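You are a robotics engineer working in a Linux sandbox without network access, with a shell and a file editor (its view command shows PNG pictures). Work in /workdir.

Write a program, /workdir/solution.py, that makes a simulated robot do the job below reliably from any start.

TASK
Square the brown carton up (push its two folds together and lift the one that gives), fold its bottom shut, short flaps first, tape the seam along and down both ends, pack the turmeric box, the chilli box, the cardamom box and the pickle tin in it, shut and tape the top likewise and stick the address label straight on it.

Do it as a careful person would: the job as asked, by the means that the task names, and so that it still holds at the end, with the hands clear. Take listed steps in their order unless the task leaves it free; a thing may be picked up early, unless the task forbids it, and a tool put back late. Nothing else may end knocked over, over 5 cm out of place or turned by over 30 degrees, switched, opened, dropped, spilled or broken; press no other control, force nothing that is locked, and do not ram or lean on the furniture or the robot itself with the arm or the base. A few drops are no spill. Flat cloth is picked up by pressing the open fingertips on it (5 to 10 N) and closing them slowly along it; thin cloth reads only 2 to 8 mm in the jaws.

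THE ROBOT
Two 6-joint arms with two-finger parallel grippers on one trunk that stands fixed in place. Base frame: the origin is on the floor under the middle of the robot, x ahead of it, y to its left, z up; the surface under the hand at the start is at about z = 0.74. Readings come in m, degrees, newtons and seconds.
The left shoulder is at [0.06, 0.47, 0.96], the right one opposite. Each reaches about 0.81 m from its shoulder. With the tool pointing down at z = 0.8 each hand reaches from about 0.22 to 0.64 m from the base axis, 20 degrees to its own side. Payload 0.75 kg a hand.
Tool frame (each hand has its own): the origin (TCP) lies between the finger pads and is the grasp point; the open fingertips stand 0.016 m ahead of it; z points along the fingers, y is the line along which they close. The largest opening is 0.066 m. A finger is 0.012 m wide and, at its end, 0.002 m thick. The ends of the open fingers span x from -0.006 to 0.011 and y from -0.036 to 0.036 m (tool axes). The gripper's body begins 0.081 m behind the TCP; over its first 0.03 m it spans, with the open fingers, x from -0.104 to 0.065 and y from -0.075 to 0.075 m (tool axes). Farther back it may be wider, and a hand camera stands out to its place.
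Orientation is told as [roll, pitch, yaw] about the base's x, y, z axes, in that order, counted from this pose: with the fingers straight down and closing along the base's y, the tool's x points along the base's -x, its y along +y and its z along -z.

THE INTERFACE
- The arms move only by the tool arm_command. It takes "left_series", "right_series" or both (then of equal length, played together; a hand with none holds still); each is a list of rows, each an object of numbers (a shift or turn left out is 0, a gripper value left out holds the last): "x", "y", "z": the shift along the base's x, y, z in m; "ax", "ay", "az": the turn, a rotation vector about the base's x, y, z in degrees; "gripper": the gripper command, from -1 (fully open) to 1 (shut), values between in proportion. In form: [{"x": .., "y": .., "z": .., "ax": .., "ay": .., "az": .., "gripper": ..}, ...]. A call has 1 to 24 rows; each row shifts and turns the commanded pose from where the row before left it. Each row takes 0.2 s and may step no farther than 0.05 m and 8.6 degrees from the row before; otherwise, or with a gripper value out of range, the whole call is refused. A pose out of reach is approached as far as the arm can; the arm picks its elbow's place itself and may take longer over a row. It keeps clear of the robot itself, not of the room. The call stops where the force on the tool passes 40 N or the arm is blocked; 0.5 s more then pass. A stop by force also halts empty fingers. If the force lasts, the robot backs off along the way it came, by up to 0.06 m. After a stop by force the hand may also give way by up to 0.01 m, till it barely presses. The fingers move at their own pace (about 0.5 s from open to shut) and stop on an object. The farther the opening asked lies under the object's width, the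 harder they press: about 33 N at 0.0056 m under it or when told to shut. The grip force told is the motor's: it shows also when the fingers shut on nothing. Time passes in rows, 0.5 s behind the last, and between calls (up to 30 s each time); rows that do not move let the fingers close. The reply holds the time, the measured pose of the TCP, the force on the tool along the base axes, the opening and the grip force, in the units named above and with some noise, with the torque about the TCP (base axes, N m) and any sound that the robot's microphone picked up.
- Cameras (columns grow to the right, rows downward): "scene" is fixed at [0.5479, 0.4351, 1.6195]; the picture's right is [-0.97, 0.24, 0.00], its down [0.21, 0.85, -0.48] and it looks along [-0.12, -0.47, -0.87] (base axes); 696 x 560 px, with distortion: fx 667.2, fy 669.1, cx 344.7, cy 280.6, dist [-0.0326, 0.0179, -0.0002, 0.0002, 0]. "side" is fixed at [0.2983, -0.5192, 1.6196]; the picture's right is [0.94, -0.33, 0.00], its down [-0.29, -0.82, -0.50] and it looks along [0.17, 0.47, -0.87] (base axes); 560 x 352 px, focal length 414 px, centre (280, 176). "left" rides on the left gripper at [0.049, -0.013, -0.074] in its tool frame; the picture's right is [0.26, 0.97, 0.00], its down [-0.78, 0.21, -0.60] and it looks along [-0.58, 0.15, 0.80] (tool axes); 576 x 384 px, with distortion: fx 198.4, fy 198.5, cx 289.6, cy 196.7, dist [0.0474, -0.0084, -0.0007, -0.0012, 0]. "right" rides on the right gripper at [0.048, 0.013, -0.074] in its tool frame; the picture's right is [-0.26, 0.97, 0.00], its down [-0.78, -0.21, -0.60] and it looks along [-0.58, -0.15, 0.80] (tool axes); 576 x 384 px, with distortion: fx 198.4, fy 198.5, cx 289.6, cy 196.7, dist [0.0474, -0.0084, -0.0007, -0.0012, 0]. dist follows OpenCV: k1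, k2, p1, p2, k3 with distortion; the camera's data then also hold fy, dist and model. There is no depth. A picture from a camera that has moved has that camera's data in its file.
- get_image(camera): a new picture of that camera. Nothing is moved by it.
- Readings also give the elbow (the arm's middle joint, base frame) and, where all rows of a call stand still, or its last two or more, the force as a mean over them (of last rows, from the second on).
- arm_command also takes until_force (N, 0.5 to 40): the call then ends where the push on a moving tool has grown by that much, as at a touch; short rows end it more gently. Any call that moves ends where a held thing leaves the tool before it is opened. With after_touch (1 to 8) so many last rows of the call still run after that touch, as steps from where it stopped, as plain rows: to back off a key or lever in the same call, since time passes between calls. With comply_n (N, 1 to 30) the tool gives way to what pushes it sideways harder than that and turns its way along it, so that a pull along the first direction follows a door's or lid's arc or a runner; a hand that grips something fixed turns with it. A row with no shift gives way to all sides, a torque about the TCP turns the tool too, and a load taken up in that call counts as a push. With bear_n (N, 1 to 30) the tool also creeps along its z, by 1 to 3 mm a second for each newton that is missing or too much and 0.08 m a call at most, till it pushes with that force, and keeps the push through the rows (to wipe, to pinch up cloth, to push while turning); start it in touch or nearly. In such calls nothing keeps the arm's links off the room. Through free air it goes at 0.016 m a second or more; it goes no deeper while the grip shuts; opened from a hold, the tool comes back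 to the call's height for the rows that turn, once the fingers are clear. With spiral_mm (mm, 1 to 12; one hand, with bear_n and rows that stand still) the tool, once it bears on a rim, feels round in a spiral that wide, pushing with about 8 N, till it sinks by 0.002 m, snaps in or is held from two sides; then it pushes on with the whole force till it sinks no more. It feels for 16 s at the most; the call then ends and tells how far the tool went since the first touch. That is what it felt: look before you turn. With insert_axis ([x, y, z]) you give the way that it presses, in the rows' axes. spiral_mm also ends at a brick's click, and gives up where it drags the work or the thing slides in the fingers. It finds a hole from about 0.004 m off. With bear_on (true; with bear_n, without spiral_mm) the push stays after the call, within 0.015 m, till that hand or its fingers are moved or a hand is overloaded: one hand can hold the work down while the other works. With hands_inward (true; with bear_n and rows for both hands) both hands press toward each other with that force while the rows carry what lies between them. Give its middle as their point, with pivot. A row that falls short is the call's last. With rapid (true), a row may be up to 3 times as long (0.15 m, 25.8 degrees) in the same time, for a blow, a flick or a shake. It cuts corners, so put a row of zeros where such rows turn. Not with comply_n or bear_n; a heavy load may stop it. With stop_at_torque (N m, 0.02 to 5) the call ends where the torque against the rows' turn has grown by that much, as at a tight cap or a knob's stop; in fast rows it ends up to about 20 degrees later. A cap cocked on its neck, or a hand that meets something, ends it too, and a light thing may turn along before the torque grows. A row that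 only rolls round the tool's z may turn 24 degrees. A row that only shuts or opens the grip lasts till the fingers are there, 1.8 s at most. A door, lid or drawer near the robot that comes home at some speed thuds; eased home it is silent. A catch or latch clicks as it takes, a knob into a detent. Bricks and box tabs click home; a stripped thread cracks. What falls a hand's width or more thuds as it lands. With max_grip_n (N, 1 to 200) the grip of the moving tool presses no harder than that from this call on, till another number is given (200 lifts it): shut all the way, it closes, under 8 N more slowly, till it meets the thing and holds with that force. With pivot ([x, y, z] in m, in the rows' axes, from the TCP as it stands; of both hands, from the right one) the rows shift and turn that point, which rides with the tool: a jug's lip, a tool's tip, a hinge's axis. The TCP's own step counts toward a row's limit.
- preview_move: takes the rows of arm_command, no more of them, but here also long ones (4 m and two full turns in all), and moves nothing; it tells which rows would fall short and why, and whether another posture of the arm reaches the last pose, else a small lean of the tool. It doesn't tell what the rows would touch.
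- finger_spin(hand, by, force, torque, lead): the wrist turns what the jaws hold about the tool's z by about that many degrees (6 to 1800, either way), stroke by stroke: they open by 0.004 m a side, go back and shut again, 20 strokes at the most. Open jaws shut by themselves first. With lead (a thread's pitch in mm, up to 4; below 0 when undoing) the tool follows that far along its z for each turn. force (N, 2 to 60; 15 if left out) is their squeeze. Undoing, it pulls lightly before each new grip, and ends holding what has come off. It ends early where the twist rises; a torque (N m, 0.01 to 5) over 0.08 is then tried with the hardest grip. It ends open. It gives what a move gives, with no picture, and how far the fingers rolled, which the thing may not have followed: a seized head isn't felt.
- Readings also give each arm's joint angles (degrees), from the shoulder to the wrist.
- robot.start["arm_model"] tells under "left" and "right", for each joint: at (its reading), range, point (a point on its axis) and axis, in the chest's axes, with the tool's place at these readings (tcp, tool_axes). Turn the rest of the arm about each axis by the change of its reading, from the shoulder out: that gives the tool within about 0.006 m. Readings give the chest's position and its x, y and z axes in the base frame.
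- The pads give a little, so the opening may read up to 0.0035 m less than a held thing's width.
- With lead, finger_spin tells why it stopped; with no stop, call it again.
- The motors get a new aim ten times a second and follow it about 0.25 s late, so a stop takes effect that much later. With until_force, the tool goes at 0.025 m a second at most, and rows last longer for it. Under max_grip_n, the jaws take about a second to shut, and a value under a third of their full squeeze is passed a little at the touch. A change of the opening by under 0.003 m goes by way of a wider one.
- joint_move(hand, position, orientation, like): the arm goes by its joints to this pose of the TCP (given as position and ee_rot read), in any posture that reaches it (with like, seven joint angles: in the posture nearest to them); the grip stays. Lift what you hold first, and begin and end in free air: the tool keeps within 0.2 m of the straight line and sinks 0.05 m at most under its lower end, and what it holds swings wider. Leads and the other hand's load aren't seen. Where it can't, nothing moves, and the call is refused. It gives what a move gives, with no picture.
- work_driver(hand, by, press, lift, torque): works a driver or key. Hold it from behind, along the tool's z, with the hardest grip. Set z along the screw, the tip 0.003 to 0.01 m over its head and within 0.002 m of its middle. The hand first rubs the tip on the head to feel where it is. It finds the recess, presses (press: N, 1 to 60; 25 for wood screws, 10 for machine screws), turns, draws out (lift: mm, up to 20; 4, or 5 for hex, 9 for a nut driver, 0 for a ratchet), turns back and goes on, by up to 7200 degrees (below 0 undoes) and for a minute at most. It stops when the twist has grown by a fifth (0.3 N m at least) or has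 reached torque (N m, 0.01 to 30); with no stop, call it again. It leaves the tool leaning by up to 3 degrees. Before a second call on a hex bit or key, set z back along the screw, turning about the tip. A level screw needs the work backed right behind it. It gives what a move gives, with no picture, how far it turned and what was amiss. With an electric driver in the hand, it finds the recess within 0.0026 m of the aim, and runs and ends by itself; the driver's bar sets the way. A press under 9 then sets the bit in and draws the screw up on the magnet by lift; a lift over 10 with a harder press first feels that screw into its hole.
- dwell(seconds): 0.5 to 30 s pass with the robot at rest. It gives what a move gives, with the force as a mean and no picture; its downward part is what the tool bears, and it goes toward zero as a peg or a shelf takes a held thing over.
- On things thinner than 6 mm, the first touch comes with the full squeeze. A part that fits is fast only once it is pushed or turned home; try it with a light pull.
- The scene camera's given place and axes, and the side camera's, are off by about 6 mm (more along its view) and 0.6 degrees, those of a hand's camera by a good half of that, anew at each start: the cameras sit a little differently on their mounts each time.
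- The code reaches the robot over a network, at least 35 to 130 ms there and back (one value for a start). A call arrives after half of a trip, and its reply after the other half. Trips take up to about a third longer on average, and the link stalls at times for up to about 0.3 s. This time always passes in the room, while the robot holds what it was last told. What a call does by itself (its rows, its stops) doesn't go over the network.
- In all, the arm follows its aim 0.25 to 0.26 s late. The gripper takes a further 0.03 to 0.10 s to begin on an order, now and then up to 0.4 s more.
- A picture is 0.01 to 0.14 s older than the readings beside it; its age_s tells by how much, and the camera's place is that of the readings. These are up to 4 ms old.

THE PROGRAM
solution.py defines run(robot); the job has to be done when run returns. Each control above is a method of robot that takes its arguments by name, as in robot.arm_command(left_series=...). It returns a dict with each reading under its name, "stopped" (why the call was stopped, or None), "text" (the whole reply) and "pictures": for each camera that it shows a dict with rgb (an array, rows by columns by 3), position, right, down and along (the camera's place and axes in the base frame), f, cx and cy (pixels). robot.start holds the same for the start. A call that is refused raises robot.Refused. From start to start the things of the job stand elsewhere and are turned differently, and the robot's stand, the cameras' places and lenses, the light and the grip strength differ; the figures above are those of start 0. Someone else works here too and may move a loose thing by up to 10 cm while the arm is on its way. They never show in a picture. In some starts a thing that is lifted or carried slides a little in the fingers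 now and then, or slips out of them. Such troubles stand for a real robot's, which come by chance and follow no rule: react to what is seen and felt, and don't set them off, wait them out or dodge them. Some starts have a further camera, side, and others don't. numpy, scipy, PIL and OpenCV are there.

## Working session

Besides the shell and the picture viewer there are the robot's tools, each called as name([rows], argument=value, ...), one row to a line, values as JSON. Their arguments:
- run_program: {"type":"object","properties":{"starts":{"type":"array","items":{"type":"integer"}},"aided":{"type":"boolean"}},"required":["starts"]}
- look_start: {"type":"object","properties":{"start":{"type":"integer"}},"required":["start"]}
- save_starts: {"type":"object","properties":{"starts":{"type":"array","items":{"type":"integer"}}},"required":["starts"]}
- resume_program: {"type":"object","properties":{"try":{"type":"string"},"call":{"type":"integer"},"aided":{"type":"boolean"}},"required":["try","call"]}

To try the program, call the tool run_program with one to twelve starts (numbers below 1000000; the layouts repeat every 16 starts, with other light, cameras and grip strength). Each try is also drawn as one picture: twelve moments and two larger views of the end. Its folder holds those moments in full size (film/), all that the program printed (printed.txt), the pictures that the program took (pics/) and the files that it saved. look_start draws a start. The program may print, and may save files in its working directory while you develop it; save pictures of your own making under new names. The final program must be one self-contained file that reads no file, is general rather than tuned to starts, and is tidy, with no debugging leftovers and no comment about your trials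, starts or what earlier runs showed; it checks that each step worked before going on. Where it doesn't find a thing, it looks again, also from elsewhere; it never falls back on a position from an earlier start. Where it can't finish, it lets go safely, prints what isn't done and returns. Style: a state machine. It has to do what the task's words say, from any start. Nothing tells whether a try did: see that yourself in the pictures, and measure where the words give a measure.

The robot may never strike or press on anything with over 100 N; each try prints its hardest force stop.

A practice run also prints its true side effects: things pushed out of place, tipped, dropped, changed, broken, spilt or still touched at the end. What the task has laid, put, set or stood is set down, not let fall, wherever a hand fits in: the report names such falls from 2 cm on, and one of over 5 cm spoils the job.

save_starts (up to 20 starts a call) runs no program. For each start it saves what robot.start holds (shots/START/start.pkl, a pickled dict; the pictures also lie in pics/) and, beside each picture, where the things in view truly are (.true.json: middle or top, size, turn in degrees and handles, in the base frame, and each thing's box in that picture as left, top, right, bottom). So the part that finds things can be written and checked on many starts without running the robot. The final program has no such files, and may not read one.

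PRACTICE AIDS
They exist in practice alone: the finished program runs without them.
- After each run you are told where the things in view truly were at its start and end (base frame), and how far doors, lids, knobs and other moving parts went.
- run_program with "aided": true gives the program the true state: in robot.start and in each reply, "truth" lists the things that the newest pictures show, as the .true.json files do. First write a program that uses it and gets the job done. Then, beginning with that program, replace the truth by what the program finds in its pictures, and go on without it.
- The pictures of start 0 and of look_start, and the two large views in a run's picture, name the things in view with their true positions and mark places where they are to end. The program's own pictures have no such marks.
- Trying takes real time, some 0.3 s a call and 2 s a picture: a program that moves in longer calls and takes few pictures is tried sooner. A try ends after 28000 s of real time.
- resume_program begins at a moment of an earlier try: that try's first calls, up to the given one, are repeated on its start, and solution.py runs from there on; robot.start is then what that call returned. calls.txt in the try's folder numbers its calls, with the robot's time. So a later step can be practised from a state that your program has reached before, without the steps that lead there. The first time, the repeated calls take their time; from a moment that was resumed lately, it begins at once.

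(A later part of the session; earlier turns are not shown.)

run_program(starts=[4,3,9,15], aided=true)

```text
start 4: the program ran to its end; ended at 518 s after 374 calls; force stops 0; side effects: pa carton back bottom is still touched; pa carton front bottom is still touched; pa gun is still touched; picture: runs/056_start4/film.png
truly, at the start (base frame, m): turmeric box middle [0.446, 0.02, 0.757], turned -6.0 degrees; brown carton inside top [0.47, -0.183, 0.828], turned -94.0 degrees; chilli box middle [0.438, 0.157, 0.757], turned 25.0 degrees; cardamom box middle [0.547, 0.028, 0.755], turned -98.0 degrees; pickle tin middle [0.507, 0.291, 0.761], turned -64.0 degrees; address label middle [0.657, 0.147, 0.815], turned -63.0 degrees; brown carton front bottom flap middle [0.421, -0.18, 0.742], turned to 0.0 degrees (shut 90.0, open 0.0); brown carton left bottom flap middle [0.427, -0.145, 0.749], turned to 0.0 degrees (shut 90.0, open 0.0); brown carton back bottom flap middle [0.41, -0.35, 0.752], turned to 0.0 degrees (shut 90.0, open 0.0); brown carton right bottom flap middle [0.412, -0.385, 0.745], turned to -0.0 degrees (shut 90.0, open 0.0); brown carton left wall middle [0.516, -0.151, 0.749], turned to 2.0 degrees (shut 90.0, open 0.0); brown carton back wall middle [0.503, -0.356, 0.752], turned to 178.0 degrees (shut 90.0, open 0.0); brown carton right wall middle [0.501, -0.391, 0.745], turned to 2.0 degrees (shut 90.0, open 0.0); brown carton front top flap middle [0.608, -0.192, 0.742], turned to 0.0 degrees (shut 90.0, open 0.0); brown carton left top flap middle [0.606, -0.157, 0.749], turned to 0.0 degrees (shut 90.0, open 0.0); brown carton back top flap middle [0.597, -0.361, 0.752], turned to 0.0 degrees (shut 90.0, open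 0.0)
truly, at the end (base frame, m): brown carton middle [0.351, -0.239, 0.877], turned -60.0 degrees; turmeric box middle [0.534, 0.198, 0.757], turned 55.0 degrees; brown carton inside top [0.425, -0.195, 0.922], turned -60.0 degrees; chilli box middle [0.417, 0.176, 0.757], turned 25.0 degrees; cardamom box middle [0.402, 0.276, 0.755], turned -97.0 degrees; pickle tin middle [0.507, 0.291, 0.761], turned -64.0 degrees; address label middle [0.657, 0.147, 0.815], turned -63.0 degrees; brown carton left bottom flap middle [0.386, -0.13, 0.923], turned to 90.0 degrees (shut 90.0, open 0.0); brown carton left wall middle [0.367, -0.092, 0.875], turned to 88.1 degrees (shut 90.0, open 0.0); red tape gun middle [0.591, -0.474, 0.888], turned 142.0 degrees; brown carton front bottom flap middle [0.387, -0.217, 0.928], turned to 89.8 degrees (shut 90.0, open 0.0); brown carton back bottom flap middle [0.465, -0.178, 0.929], turned to 90.3 degrees (shut 90.0, open 0.0); brown carton back wall middle [0.504, -0.157, 0.879], turned to 91.9 degrees (shut 90.0, open 0.0); brown carton right bottom flap middle [0.467, -0.265, 0.926], turned to 91.3 degrees (shut 90.0, open 0.0); brown carton front top flap middle [0.353, -0.241, 0.783], turned to -0.9 degrees (shut 90.0, open 0.0); brown carton right wall middle [0.489, -0.303, 0.881], turned to 88.1 degrees (shut 90.0, open 0.0)
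truly, parts that move: brown carton front bottom flap turns from 90 (shut) to 0 (open) degrees: 0 at the start, -0.7 to 89.9 on the way, 89.8 at the end; brown carton left bottom flap turns from 90 (shut) to 0 (open) degrees: 0 at the start, 0 to 94.3 on the way, 90 at the end; brown carton back bottom flap turns from 90 (shut) to 0 (open) degrees: 0 at the start, -0.9 to 90.3 on the way, 90.3 at the end; brown carton right bottom flap turns from 90 (shut) to 0 (open) degrees: -0 at the start, -0 to 172 on the way, 91.3 at the end; brown carton left wall turns from 90 (shut) to 0 (open) degrees: 2 at the start, 2 to 135 on the way, 88.1 at the end; brown carton back wall turns from 90 (shut) to 0 (open) degrees: 178 at the start, 45 to 178 on the way, 91.9 at the end; brown carton right wall turns from 90 (shut) to 0 (open) degrees: 2 at the start, 2 to 135 on the way, 88.1 at the end; brown carton front top flap turns from 90 (shut) to 0 (open) degrees: 0 at the start, -0.9 to 1.2 on the way, -0.9 at the end
halted

start 3: the program ran to its end; ended at 453 s after 337 calls; force stops 0; side effects: pa carton back bottom is still touched; pa carton front bottom is still touched; pa gun is still touched; picture: runs/056_start3/film.png
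truly, at the start (base frame, m): brown carton middle [0.509, -0.007, 0.742], turned -90.0 degrees; turmeric box middle [0.318, 0.113, 0.757], turned -31.0 degrees; brown carton inside top [0.464, -0.007, 0.828], turned -90.0 degrees; chilli box middle [0.377, 0.314, 0.757], turned -90.0 degrees; cardamom box middle [0.412, 0.184, 0.755], turned -91.0 degrees; pickle tin middle [0.616, 0.351, 0.761], turned -14.0 degrees; address label middle [0.539, 0.225, 0.815], turned -91.0 degrees; label feeder middle [0.565, 0.225, 0.777], turned -91.0 degrees; brown carton front bottom flap middle [0.415, -0.007, 0.742], turned to 0.0 degrees (shut 90.0, open 0.0); brown carton left bottom flap middle [0.419, 0.028, 0.749], turned to 0.0 degrees (shut 90.0, open 0.0); brown carton back bottom flap middle [0.417, -0.177, 0.752], turned to 0.0 degrees (shut 90.0, open 0.0); brown carton right bottom flap middle [0.421, -0.212, 0.745], turned to -0.0 degrees (shut 90.0, open 0.0); brown carton left wall middle [0.509, 0.028, 0.749], turned to 2.0 degrees (shut 90.0, open 0.0); brown carton back wall middle [0.511, -0.177, 0.752], turned to 178.0 degrees (shut 90.0, open 0.0); brown carton right wall middle [0.511, -0.212, 0.745], turned to 2.0 degrees (shut 90.0, open 0.0); brown carton left top flap middle [0.599, 0.029, 0.749], turned to 0.0 degrees (shut 90.0, open 0.0)
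truly, at the end (base frame, m): brown carton middle [0.334, -0.229, 0.876], turned -61.0 degrees; turmeric box middle [0.287, 0.373, 0.757], turned -105.0 degrees; brown carton inside top [0.41, -0.186, 0.921], turned -61.0 degrees; chilli box middle [0.377, 0.314, 0.757], turned -90.0 degrees; cardamom box middle [0.328, 0.219, 0.755], turned 138.0 degrees; pickle tin middle [0.616, 0.351, 0.761], turned -14.0 degrees; address label middle [0.539, 0.225, 0.815], turned -91.0 degrees; brown carton left bottom flap middle [0.372, -0.119, 0.923], turned to 90.0 degrees (shut 90.0, open 0.0); brown carton left wall middle [0.352, -0.081, 0.876], turned to 88.9 degrees (shut 90.0, open 0.0); red tape gun middle [0.622, -0.545, 0.833], turned 124.0 degrees; brown carton front bottom flap middle [0.372, -0.208, 0.927], turned to 90.3 degrees (shut 90.0, open 0.0); brown carton back bottom flap middle [0.45, -0.168, 0.927], turned to 90.3 degrees (shut 90.0, open 0.0); brown carton back wall middle [0.488, -0.147, 0.876], turned to 91.0 degrees (shut 90.0, open 0.0); brown carton left top flap middle [0.352, -0.081, 0.786], turned to 0.0 degrees (shut 90.0, open 0.0); brown carton right bottom flap middle [0.45, -0.256, 0.921], turned to 92.7 degrees (shut 90.0, open 0.0); brown carton front top flap middle [0.335, -0.229, 0.783], turned to 0.3 degrees (shut 90.0, open 0.0)
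truly, parts that move: brown carton front bottom flap turns from 90 (shut) to 0 (open) degrees: 0 at the start, -1.2 to 90.3 on the way, 90.3 at the end; brown carton left bottom flap turns from 90 (shut) to 0 (open) degrees: 0 at the start, 0 to 94.7 on the way, 90 at the end; brown carton back bottom flap turns from 90 (shut) to 0 (open) degrees: 0 at the start, -1.6 to 90.3 on the way, 90.3 at the end; brown carton right bottom flap turns from 90 (shut) to 0 (open) degrees: -0 at the start, -0 to 172 on the way, 92.7 at the end; brown carton left wall turns from 90 (shut) to 0 (open) degrees: 2 at the start, 2 to 135 on the way, 88.9 at the end; brown carton back wall turns from 90 (shut) to 0 (open) degrees: 178 at the start, 45 to 178 on the way, 91 at the end; brown carton right wall turns from 90 (shut) to 0 (open) degrees: 2 at the start, 2 to 135 on the way, 89 at the end; brown carton left top flap turns from 90 (shut) to 0 (open) degrees: 0 at the start, 0 to 0 on the way, 0 at the end
halted

start 9: the program ran to its end; ended at 417 s after 321 calls; force stops 0; side effects: pa carton back bottom is still touched; pa carton front bottom is still touched; pa gun is still touched; picture: runs/056_start9/film.png
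truly, at the start (base frame, m): brown carton middle [0.477, -0.238, 0.742], turned -88.0 degrees; turmeric box middle [0.329, 0.003, 0.757], turned -82.0 degrees; brown carton inside top [0.433, -0.24, 0.828], turned -88.0 degrees; chilli box middle [0.366, 0.199, 0.757], turned -50.0 degrees; cardamom box middle [0.461, -0.011, 0.755], turned -56.0 degrees; pickle tin middle [0.49, 0.088, 0.761], turned -39.0 degrees; address label middle [0.581, -0.005, 0.815], turned -93.0 degrees; brown carton left bottom flap middle [0.386, -0.206, 0.749], turned to 0.0 degrees (shut 90.0, open 0.0); brown carton front bottom flap middle [0.384, -0.242, 0.742], turned to 0.0 degrees (shut 90.0, open 0.0); brown carton left wall middle [0.476, -0.203, 0.749], turned to 2.0 degrees (shut 90.0, open 0.0); brown carton back bottom flap middle [0.39, -0.411, 0.752], turned to 0.0 degrees (shut 90.0, open 0.0); label feeder middle [0.607, -0.006, 0.777], turned -93.0 degrees; brown carton left top flap middle [0.566, -0.2, 0.749], turned to 0.0 degrees (shut 90.0, open 0.0); brown carton back wall middle [0.483, -0.408, 0.752], turned to 178.0 degrees (shut 90.0, open 0.0); brown carton front top flap middle [0.571, -0.235, 0.742], turned to 0.0 degrees (shut 90.0, open 0.0); brown carton right bottom flap middle [0.395, -0.446, 0.745], turned to -0.0 degrees (shut 90.0, open 0.0)
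truly, at the end (base frame, m): brown carton middle [0.331, -0.229, 0.876], turned -63.0 degrees; turmeric box middle [0.299, 0.114, 0.757], turned -81.0 degrees; brown carton inside top [0.408, -0.189, 0.921], turned -63.0 degrees; chilli box middle [0.366, 0.199, 0.757], turned -50.0 degrees; cardamom box middle [0.398, 0.091, 0.755], turned -122.0 degrees; pickle tin middle [0.49, 0.088, 0.761], turned -39.0 degrees; address label middle [0.581, -0.005, 0.815], turned -93.0 degrees; brown carton left bottom flap middle [0.372, -0.123, 0.923], turned to 90.0 degrees (shut 90.0, open 0.0); brown carton left wall middle [0.354, -0.084, 0.876], turned to 87.7 degrees (shut 90.0, open 0.0); red tape gun middle [0.614, -0.561, 0.832], turned 125.0 degrees; brown carton front bottom flap middle [0.369, -0.209, 0.927], turned to 90.3 degrees (shut 90.0, open 0.0); brown carton back bottom flap middle [0.449, -0.175, 0.927], turned to 90.3 degrees (shut 90.0, open 0.0); brown carton back wall middle [0.488, -0.155, 0.876], turned to 92.3 degrees (shut 90.0, open 0.0); brown carton left top flap middle [0.354, -0.084, 0.786], turned to 0.0 degrees (shut 90.0, open 0.0); brown carton right bottom flap middle [0.447, -0.261, 0.922], turned to 91.2 degrees (shut 90.0, open 0.0); brown carton front top flap middle [0.33, -0.229, 0.783], turned to -0.4 degrees (shut 90.0, open 0.0)
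truly, parts that move: brown carton left bottom flap turns from 90 (shut) to 0 (open) degrees: 0 at the start, 0 to 94 on the way, 90 at the end; brown carton front bottom flap turns from 90 (shut) to 0 (open) degrees: 0 at the start, -0.4 to 90.3 on the way, 90.3 at the end; brown carton left wall turns from 90 (shut) to 0 (open) degrees: 2 at the start, 2 to 135 on the way, 87.7 at the end; brown carton back bottom flap turns from 90 (shut) to 0 (open) degrees: 0 at the start, 0 to 90.3 on the way, 90.3 at the end; brown carton left top flap turns from 90 (shut) to 0 (open) degrees: 0 at the start, 0 to 0 on the way, 0 at the end; brown carton back wall turns from 90 (shut) to 0 (open) degrees: 178 at the start, 45 to 178 on the way, 92.3 at the end; brown carton front top flap turns from 90 (shut) to 0 (open) degrees: 0 at the start, -0.4 to 1.3 on the way, -0.4 at the end; brown carton right bottom flap turns from 90 (shut) to 0 (open) degrees: -0 at the start, -0 to 172 on the way, 91.2 at the end
halted

start 15: the program ran to its end; ended at 372 s after 277 calls; force stops 0; side effects: pa carton back bottom is still touched; pa carton front bottom is still touched; pa gun is still touched; picture: runs/056_start15/film.png
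truly, at the start (base frame, m): brown carton middle [0.403, -0.124, 0.742], turned -78.0 degrees; turmeric box middle [0.382, 0.075, 0.757], turned 25.0 degrees; brown carton inside top [0.359, -0.133, 0.828], turned -78.0 degrees; chilli box middle [0.39, 0.241, 0.757], turned -168.0 degrees; cardamom box middle [0.561, 0.114, 0.755], turned 73.0 degrees; pickle tin middle [0.496, 0.277, 0.761], turned -88.0 degrees; address label middle [0.593, 0.254, 0.815], turned -94.0 degrees; brown carton left bottom flap middle [0.308, -0.108, 0.749], turned to 0.0 degrees (shut 90.0, open 0.0); brown carton left wall middle [0.396, -0.09, 0.749], turned to 2.0 degrees (shut 90.0, open 0.0); brown carton front bottom flap middle [0.311, -0.143, 0.742], turned to 0.0 degrees (shut 90.0, open 0.0); brown carton left top flap middle [0.484, -0.072, 0.749], turned to 0.0 degrees (shut 90.0, open 0.0); brown carton front top flap middle [0.495, -0.106, 0.742], turned to 0.0 degrees (shut 90.0, open 0.0); brown carton back bottom flap middle [0.345, -0.31, 0.752], turned to 0.0 degrees (shut 90.0, open 0.0); brown carton back wall middle [0.437, -0.291, 0.752], turned to 178.0 degrees (shut 90.0, open 0.0); brown carton back top flap middle [0.529, -0.272, 0.752], turned to 0.0 degrees (shut 90.0, open 0.0)
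truly, at the end (base frame, m): brown carton middle [0.337, -0.23, 0.877], turned -62.0 degrees; turmeric box middle [0.428, 0.103, 0.757], turned 18.0 degrees; brown carton inside top [0.413, -0.189, 0.922], turned -62.0 degrees; chilli box middle [0.39, 0.241, 0.757], turned -168.0 degrees; cardamom box middle [0.561, 0.114, 0.755], turned 73.0 degrees; pickle tin middle [0.496, 0.277, 0.761], turned -88.0 degrees; address label middle [0.593, 0.254, 0.815], turned -94.0 degrees; brown carton left bottom flap middle [0.377, -0.121, 0.923], turned to 90.0 degrees (shut 90.0, open 0.0); brown carton left wall middle [0.358, -0.083, 0.876], turned to 89.1 degrees (shut 90.0, open 0.0); red tape gun middle [0.575, -0.472, 0.889], turned 130.0 degrees; brown carton front bottom flap middle [0.375, -0.209, 0.928], turned to 90.3 degrees (shut 90.0, open 0.0); brown carton back bottom flap middle [0.453, -0.171, 0.928], turned to 90.3 degrees (shut 90.0, open 0.0); brown carton back wall middle [0.492, -0.151, 0.878], turned to 90.9 degrees (shut 90.0, open 0.0); brown carton left top flap middle [0.359, -0.083, 0.786], turned to 0.0 degrees (shut 90.0, open 0.0); brown carton front top flap middle [0.338, -0.231, 0.784], turned to 0.1 degrees (shut 90.0, open 0.0); brown carton back top flap middle [0.492, -0.153, 0.784], turned to 1.0 degrees (shut 90.0, open 0.0)
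truly, parts that move: brown carton left bottom flap turns from 90 (shut) to 0 (open) degrees: 0 at the start, 0 to 94.8 on the way, 90 at the end; brown carton left wall turns from 90 (shut) to 0 (open) degrees: 2 at the start, 2 to 135 on the way, 89.1 at the end; brown carton front bottom flap turns from 90 (shut) to 0 (open) degrees: 0 at the start, 0 to 90.3 on the way, 90.3 at the end; brown carton left top flap turns from 90 (shut) to 0 (open) degrees: 0 at the start, 0 to 0 on the way, 0 at the end; brown carton front top flap turns from 90 (shut) to 0 (open) degrees: 0 at the start, 0 to 0.9 on the way, 0.1 at the end; brown carton back bottom flap turns from 90 (shut) to 0 (open) degrees: 0 at the start, 0 to 90.3 on the way, 90.3 at the end; brown carton back wall turns from 90 (shut) to 0 (open) degrees: 178 at the start, 45 to 178 on the way, 90.9 at the end; brown carton back top flap turns from 90 (shut) to 0 (open) degrees: 0 at the start, 0 to 1 on the way, 1 at the end
halted
```

```bash
cd /workdir && for s in 4 3 9 15; do echo "--- $s"; grep "  X " runs/056_start$s/log.txt | cut -c5-170; done; grep -h "Tube" runs/05[56]_start*/log.txt | sed 's/.*Tube//; s/doubt.*y-/ y-/' | cut -c12-80
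```

```text
--- 4
grip 22.4
-80 2  T-0.24 w22.1  | (-140 -79) T-0.30 w22.1  | (-140 -43) T-0.43 w22.1  | (-139 -9) T-0.45 w22.1 
-80 3  T-0.20 w22.1  | (-140 -78) T-0.34 w22.1  | (-140 -43) T-0.46 w22.1  | (-139 -7) T-0.43 w22.1 rip | snap
-50 2  T-0.16 w22.1  | (-137 -76) T-0.47 w22.1  | (-135 -43) T-0.56 w22.0  | (-134 -8) T-0.51 w22.0 
-50 3  T-0.15 w22.0  | (-134 -78) T-0.48 w22.1  | (-131 -42) T-0.59 w22.5  | (-131 -8) T-0.53 w22.5 
-50 4  T-0.13 w22.5  | (-131 -74) T-0.56 w22.8  | (-125 -40) T-0.60 w23.8  | (-125 -4) T-0.46 w23.6 
-50 5  T-0.12 w23.6  | (-125 -75) T-0.58 w23.6  | (-123 -38) T-0.75 w24.0  | (-121 -4) T-0.70 w24.0 
-50 6  T-0.13 w23.6  | (-123 -73) T-0.58 w24.2  | (-117 -39) T-0.73 w25.0  | (-116 -4) T-0.52 w25.3 
-22 3  T-0.03 w21.8  | (-127 -75) T-0.48 w22.8  | (-125 -42) T-0.56 w22.9  | (-125 -6) T-0.52 w22.9 
-22 4  T-0.04 w21.7  | (-124 -72) T-0.59 w23.1  | (-122 -38) T-0.56 w23.5  | (-120 -3) T-0.45 w23.5 
-22 5  T0.00 w22.0  | (-118 -73) T-0.74 w23.7  | (-115 -39) T-0.65 w23.9  | (-113 -3) T-0.50 w24.3 
-22 6  T-0.05 w21.8  | (-111 -70) T-0.71 w24.9  | (-110 -36) T-0.59 w25.0  | (-108 -1) T-0.71 w25.0 
-80 3 skew15 T-0.34 w21.7  | (-142 -78) T-0.44 w21.7  | (-141 -45) T-0.60 w21.8  | (-140 -8) T-0.53 w21.9 rip | snap
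-80 3 twist-6 T-0.32 w21.9  | (-138 -78) T-0.46 w21.8  | (-137 -41) T-0.60 w21.9  | (-136 -6) T-0.55 w21.9 rip | snap
-80 3 twist6 T-0.29 w21.9  | (-140 -75) T-0.43 w22.3  | (-137 -41) T-0.57 w22.4  | (-130 -7) T-0.49 w22.5 
-80 5 twist6 T-0.34 w22.5  | (-119 -79) T-0.34 w22.7  | (-116 -42) T-0.45 w22.4  | (-116 -7) T-0.39 w22.3 
--- 3
grip 33.4
-80 2  T-0.23 w19.9  | (-135 -81) T-0.25 w20.1  | (-134 -45) T-0.46 w20.1  | (-133 -12) T-0.48 w20.1 
-80 3  T-0.23 w20.1  | (-135 -76) T-0.31 w20.1  | (-134 -42) T-0.50 w20.1  | (-133 -6) T-0.52 w20.1 rip, rip | snap
-50 2  T-0.17 w19.8  | (-134 -78) T-0.31 w19.8  | (-134 -45) T-0.57 w19.6  | (-133 -7) T-0.51 w19.6 
-50 3  T-0.11 w19.6  | (-134 -76) T-0.37 w19.6  | (-133 -40) T-0.65 w19.6  | (-133 -3) T-0.64 w19.6 rip | snap
-22 3  T0.06 w19.7  | (-133 -75) T-0.61 w19.7  | (-132 -41) T-0.94 w19.6 rip | (-131 -4) T-0.96 w19.6 rip | snap
-80 3 skew15 T-0.24 w19.8  | (-134 -78) T-0.22 w19.8  | (-134 -44) T-0.40 w19.8  | (-134 -8) T-0.44 w19.8 
-80 5 skew15 T-0.26 w19.8  | (-135 -79) T-0.37 w19.8  | (-134 -42) T-0.50 w19.8 rip | (-134 -9) T-0.52 w19.8 rip | snap
-80 3 twist-6 T-0.21 w19.8  | (-137 -78) T-0.22 w19.8  | (-137 -41) T-0.49 w19.8  | (-136 -5) T-0.53 w19.8 rip, rip | snap
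-80 3 twist6 T-0.28 w19.8  | (-136 -80) T-0.25 w19.8  | (-135 -44) T-0.44 w19.8  | (-135 -8) T-0.45 w19.8 rip | snap
--- 9
grip 32.8
-80 2  T-0.24 w21.6  | (-131 -77) T-0.24 w21.6  | (-131 -42) T-0.38 w21.6  | (-131 -6) T-0.40 w21.6 
-80 3  T-0.25 w21.6  | (-131 -80) T-0.24 w21.6  | (-131 -43) T-0.48 w21.6  | (-130 -8) T-0.40 w21.6 
-80 4  T-0.20 w21.6  | (-131 -78) T-0.26 w21.6  | (-131 -44) T-0.47 w21.6  | (-131 -7) T-0.46 w21.6 
-80 5  T-0.25 w21.6  | (-131 -79) T-0.26 w21.6  | (-130 -44) T-0.51 w21.6 rip | (-130 -9) T-0.47 w21.6 rip | snap
-50 2  T-0.14 w21.6  | (-135 -77) T-0.48 w21.6  | (-135 -42) T-0.64 w21.6  | (-134 -7) T-0.72 w21.6 rip, rip | snap
-22 3  T0.01 w21.6  | (-134 -78) T-0.60 w21.6  | (-133 -43) T-0.78 w21.6  | (-133 -9) T-0.65 w21.8 rip | snap
-80 5 skew15 T-0.23 w21.7  | (-137 -77) T-0.36 w21.7  | (-136 -42) T-0.49 w21.7 rip | (-136 -7) T-0.54 w21.7 rip | snap
-80 5 twist-6 T-0.24 w21.7  | (-136 -79) T-0.35 w21.7  | (-135 -42) T-0.52 w21.9 rip | (-135 -7) T-0.52 w21.6 rip | snap
-80 5 twist6 T-0.22 w21.6  | (-136 -79) T-0.34 w21.5  | (-134 -43) T-0.49 w21.6  | (-135 -8) T-0.56 w21.6 rip, rip | snap
--- 15
grip 33.1
-80 2  T-0.23 w21.8  | (-133 -78) T-0.23 w21.8  | (-133 -42) T-0.44 w21.8  | (-133 -6) T-0.40 w21.8 
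-80 3  T-0.22 w21.8  | (-133 -82) T-0.21 w21.8  | (-133 -44) T-0.47 w21.8  | (-133 -9) T-0.50 w21.8 rip | snap
-50 2  T-0.14 w21.8  | (-133 -79) T-0.28 w21.8  | (-132 -42) T-0.48 w21.8  | (-132 -8) T-0.32 w21.8 
-50 3  T-0.16 w21.8  | (-132 -78) T-0.50 w21.8  | (-131 -41) T-0.75 w21.8  | (-131 -3) T-0.55 w21.8 rip | snap
-22 3  T0.04 w21.8  | (-132 -75) T-0.64 w21.8  | (-130 -41) T-0.81 w22.0  | (-129 -5) T-0.62 w22.0 
-22 4  T-0.05 w21.9  | (-129 -74) T-0.64 w21.9  | (-127 -40) T-0.79 w22.2  | (-125 -5) T-0.71 w22.2 rip | snap
-80 3 skew15 T-0.31 w21.6  | (-134 -79) T-0.35 w21.6  | (-133 -43) T-0.45 w21.6  | (-133 -7) T-0.43 w21.6 rip | snap
-80 3 twist-6 T-0.21 w21.6  | (-135 -80) T-0.26 w21.6  | (-134 -44) T-0.55 w21.6  | (-134 -8) T-0.47 w21.6 
-80 5 twist-6 T-0.23 w21.6  | (-134 -79) T-0.39 w21.6  | (-134 -43) T-0.55 w21.6  | (-134 -9) T-0.56 w21.6 rip | snap
-80 3 twist6 T-0.22 w21.6  | (-134 -79) T-0.19 w21.6  | (-134 -42) T-0.40 w21.6  | (-134 -7) T-0.48 w21.6 
-80 5 twist6 T-0.24 w21.6  | (-134 -78) T-0.33 w21.6  | (-131 -41) T-0.41 w22.0  | (-128 -7) T-0.48 w22.0 
 yaw 0.3 corner 72.1 sup 0.67 n 334  y-90.0 t0 lw=71
 yaw 0.1 corner 71.7 sup 0.73 n 283  y-90.0 t0 lw=71
 yaw 1.8 corner 72.7 sup 0.68 n 341  y-89.0 t0 lw=72
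 yaw 1.8 corner 71.8 sup 0.67 n 221  y-89.0 t0 lw=72
 yaw -0.5 corner 61.3 sup 0.55 n 317  y-90.0 t0 lw=61
 yaw -0.4 corner 60.9 sup 0.66 n 298  y-90.0 t0 lw=61
 yaw 16.0 corner 54.7 sup 0.60 n 301  y-74.0 t0 lw=54
 yaw 16.1 corner 54.4 sup 0.61 n 258  y-74.0 t0 lw=54
 yaw 20.6 corner 44.4 sup 0.35 n 190  y-70.0 t0 lw=44
 yaw 17.1 corner 54.0 sup 0.55 n 275  y-73.0 t0 lw=54
 yaw 17.2 corner 53.6 sup 0.57 n 234  y-73.0 t0 lw=54
 yaw -3.3 corner 60.3 sup 0.51 n 264  y-93.0 t0 lw=60
 yaw -3.2 corner 60.0 sup 0.58 n 283  y-93.0 t0 lw=60
 yaw 9.6 corner 63.6 sup 0.60 n 317  y-81.0 t0 lw=63
 yaw 9.5 corner 63.2 sup 0.74 n 380  y-81.0 t0 lw=63
 yaw 11.6 corner 70.2 sup 0.58 n 285  y-79.0 t0 lw=70
 yaw 11.6 corner 69.9 sup 0.68 n 258  y-79.0 t0 lw=70
 yaw -3.7 corner 70.1 sup 0.72 n 416  y-93.0 t0 lw=70
 yaw -3.7 corner 70.2 sup 0.76 n 386  y-93.0 t0 lw=70
 yaw -3.4 corner 61.1 sup 0.53 n 295  y-93.0 t0 lw=61
 yaw -3.3 corner 60.6 sup 0.58 n 280  y-93.0 t0 lw=61
 yaw 0.8 corner 69.4 sup 0.58 n 330  y-90.0 t0 lw=69
 yaw 0.5 corner 69.0 sup 0.65 n 320  y-90.0 t0 lw=69
```

```bash
cd /workdir
for r in 055_start14 055_start12 055_start1; do echo -- $r; grep "carry_carton\|stand_up" runs/$r/log.txt | grep -v XX | cut -c4-160 | head -14; done; ls runs/055_start14/film; ls runs/055_start14/pics | sed -n 52,70p | tr '\n' ' '
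```

```text
-- 055_start14
a 97 carry_carton:1477 l (390 -22 858) e(0 1 0) [48 46 107 -32 -65 -79] 9.6s
a 98 carry_carton:1477 r (501 -404 868) e(2 0 -1) [-16 60 68 70 115 -43] 5.0s
m 103 carry_carton:1478 | l (400 -43 854) e(3 5 -4) F[-3 10 2] w59.4 q5=-61 | r (466 -289 869) e(1 -4 1) F[8 -9 -5] w60.2 q5=102
m 105 carry_carton:1479 | l (381 -65 907) e(2 1 0) F[6 -6 -6] w60.2 q5=-28 | r (492 -267 907) e(-9 15 0) F[-12 -1 4] w60.4 q5=107
m 106 carry_carton:1481 | l (371 -46 876) e(0 2 -1) F[3 -7 -6] w60.2 q5=-34 | r (509 -301 874) e(-2 -1 -2) F[-8 0 2] w59.9 q5=108
m 107 carry_carton:1482 | l (359 -21 886) e(1 1 1) F[4 -6 -5] w60.2 q5=-37 | r (523 -329 882) e(0 -3 -3) F[-13 1 4] w59.9 q5=112
a 162 carry_carton:1477 l (324 29 846) e(-7 -5 -12) [50 41 126 -28 -73 -80] 6.6s
a 164 carry_carton:1477 r (447 -345 867) e(-1 2 -1) [-11 51 90 70 108 -55] 5.9s
m 169 carry_carton:1478 | l (336 7 847) e(-2 -2 -12) F[-6 15 3] w59.6 q5=-69 | r (417 -237 869) e(6 -9 1) F[9 -12 -4] w60.3 q5=96
m 171 carry_carton:1479 | l (373 -69 888) e(-7 -3 -19) F[1 0 -8] w60.0 q5=-30 | r (504 -291 902) e(3 -9 -4) F[-8 -7 2] w63.7 q5=107
m 172 carry_carton:1481 | l (365 -54 865) e(-6 -5 -12) F[4 -6 -5] w60.0 q5=-37 | r (511 -303 873) e(1 -3 -4) F[-14 2 3] w59.8 q5=108
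m 173 carry_carton:1482 | l (351 -31 875) e(-6 -8 -10) F[4 -5 -5] w60.0 q5=-40 | r (525 -330 880) e(2 -3 -4) F[-13 1 2] w59.8 q5=112
a 180 carry_carton:1477 l (342 -44 888) e(2 4 -6) [53 35 110 -38 -48 18] 4.5s
a 183 carry_carton:1477 r (454 -332 893) e(0 1 0) [-8 32 100 62 87 -135] 7.4s
-- 055_start12
a 127 carry_carton:1477 l (377 -46 856) e(1 0 2) [44 51 95 -54 -68 -65] 9.3s
a 129 carry_carton:1477 r (372 -424 863) e(0 1 -1) [-28 42 116 61 99 -71] 5.2s
m 134 carry_carton:1478 | l (379 -70 853) e(3 1 -2) F[-1 10 3] w59.8 q5=-64 | r (376 -323 866) e(2 -4 1) F[4 -10 -4] w60.1 q5=91
m 136 carry_carton:1479 | l (378 -68 898) e(-2 -2 -5) F[3 -4 -6] w59.9 q5=-28 | r (500 -283 896) e(-1 -1 -8) F[-10 -6 1] w60.3 q5=104
m 137 carry_carton:1481 | l (371 -49 873) e(1 0 0) F[4 -8 -6] w59.9 q5=-35 | r (510 -302 865) e(-1 -2 -8) F[-13 2 4] w60.4 q5=105
m 138 carry_carton:1482 | l (359 -24 882) e(1 -1 1) F[3 -7 -5] w59.9 q5=-38 | r (523 -329 873) e(-1 -3 -9) F[-14 1 4] w60.4 q5=109
a 143 carry_carton:1477 l (322 -53 888) e(1 -1 -1) [54 33 111 -38 -47 20] 3.1s
a 146 carry_carton:1477 r (448 -329 889) e(-1 0 0) [-6 30 103 59 82 -136] 7.5s
a 151 carry_carton:1477 l (320 -55 889) e(0 0 -1) [54 34 110 -39 -49 20] 2.4s
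a 153 carry_carton:1477 r (448 -331 891) e(0 0 1) [-6 30 103 59 82 -136] 1.9s
m 154 carry_carton:1478 | l (322 -87 891) e(-2 -2 1) F[-4 8 3] w60.0 q5=-46 | r (444 -301 889) e(0 1 -1) F[9 -3 -4] w60.2 q5=79
m 155 carry_carton:1479 | l (353 -80 900) e(-1 0 0) F[-3 6 -2] w60.1 q5=-40 | r (466 -300 896) e(0 1 -4) F[-10 -2 2] w60.0 q5=96
m 156 carry_carton:1481 | l (341 -59 892) e(-1 -1 2) F[4 -8 -6] w59.8 q5=-45 | r (479 -323 885) e(1 0 -5) F[-12 1 2] w60.0 q5=98
m 157 carry_carton:1482 | l (331 -32 899) e(2 -1 4) F[4 -5 -6] w59.8 q5=-48 | r (491 -348 896) e(1 -1 -6) F[-11 1 2] w60.0 q5=103
-- 055_start1
a 115 carry_carton:1477 l (409 -19 859) e(0 1 2) [39 50 94 -57 -70 -63] 8.5s
a 116 carry_carton:1477 r (411 -372 865) e(0 -1 -2) [-20 43 112 76 99 -62] 4.3s
m 121 carry_carton:1478 | l (411 -46 857) e(1 -1 0) F[-6 13 4] w59.9 q5=-67 | r (412 -294 866) e(1 -1 -1) F[4 -8 -5] w60.0 q5=94
m 123 carry_carton:1479 | l (383 -66 902) e(-1 0 -4) F[2 -2 -7] w60.2 q5=-29 | r (508 -285 897) e(2 -3 -9) F[-8 -5 1] w59.8 q5=107
m 124 carry_carton:1481 | l (376 -48 876) e(1 0 0) F[4 -8 -4] w60.2 q5=-36 | r (517 -300 867) e(2 0 -8) F[-12 1 3] w59.8 q5=109
m 125 carry_carton:1482 | l (364 -26 885) e(1 -3 2) F[5 -7 -4] w60.2 q5=-38 | r (531 -328 875) e(3 -1 -8) F[-13 2 4] w59.8 q5=113
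a 339 carry_carton:1477 l (456 102 893) e(-1 0 1) [22 38 101 -80 -70 39] 35.9s
a 341 carry_carton:1477 r (461 -206 894) e(1 0 2) [8 28 107 81 68 -127] 5.4s
m 346 carry_carton:1478 | l (457 73 889) e(1 1 -2) F[-6 9 3] w59.7 q5=-66 | r (460 -178 890) e(0 -2 -1) F[-9 -9 3] w60.2 q5=65
m 347 carry_carton:1479 | l (360 -78 892) e(1 1 -10) F[-7 15 3] w60.3 q5=-39 | r (472 -302 901) e(1 -1 -1) F[-6 -4 2] w60.2 q5=100
m 348 carry_carton:1481 | l (348 -59 890) e(0 -2 -1) F[4 -8 -5] w60.3 q5=-44 | r (481 -319 892) e(-1 4 0) F[-10 2 1] w60.2 q5=103
m 349 carry_carton:1482 | l (335 -33 898) e(1 -2 1) F[3 -6 -5] w60.3 q5=-47 | r (495 -343 904) e(0 4 0) F[-11 1 2] w60.2 q5=107
00_0s.png
01_31s.png
02_80s.png
03_109s.png
04_149s.png
05_213s.png
06_285s.png
07_370s.png
08_411s.png
09_441s.png
10_543s.png
11_626s.png
042_right.png 045_left.json 045_left.png 046_right.json 046_right.png 050_scene.json 050_scene.png 051_side.json 051_side.png 055_left.json 055_left.png 056_scene.json 056_scene.png 057_side.json 057_side.png 074_left.json 074_left.png 075_right.json 075_right.png 
```

```bash
cd /workdir; ls; wc -l src/*
```

```text
__pycache__
bak
dev
pics
runs
shots
solution.py
src
start0
v
  143 src/10_geometry.py
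  387 src/20_arms.py
  267 src/30_things.py
  301 src/40_sight.py
  125 src/50_bench.py
  586 src/60_job.py
  186 src/70_states.py
 1995 total
```

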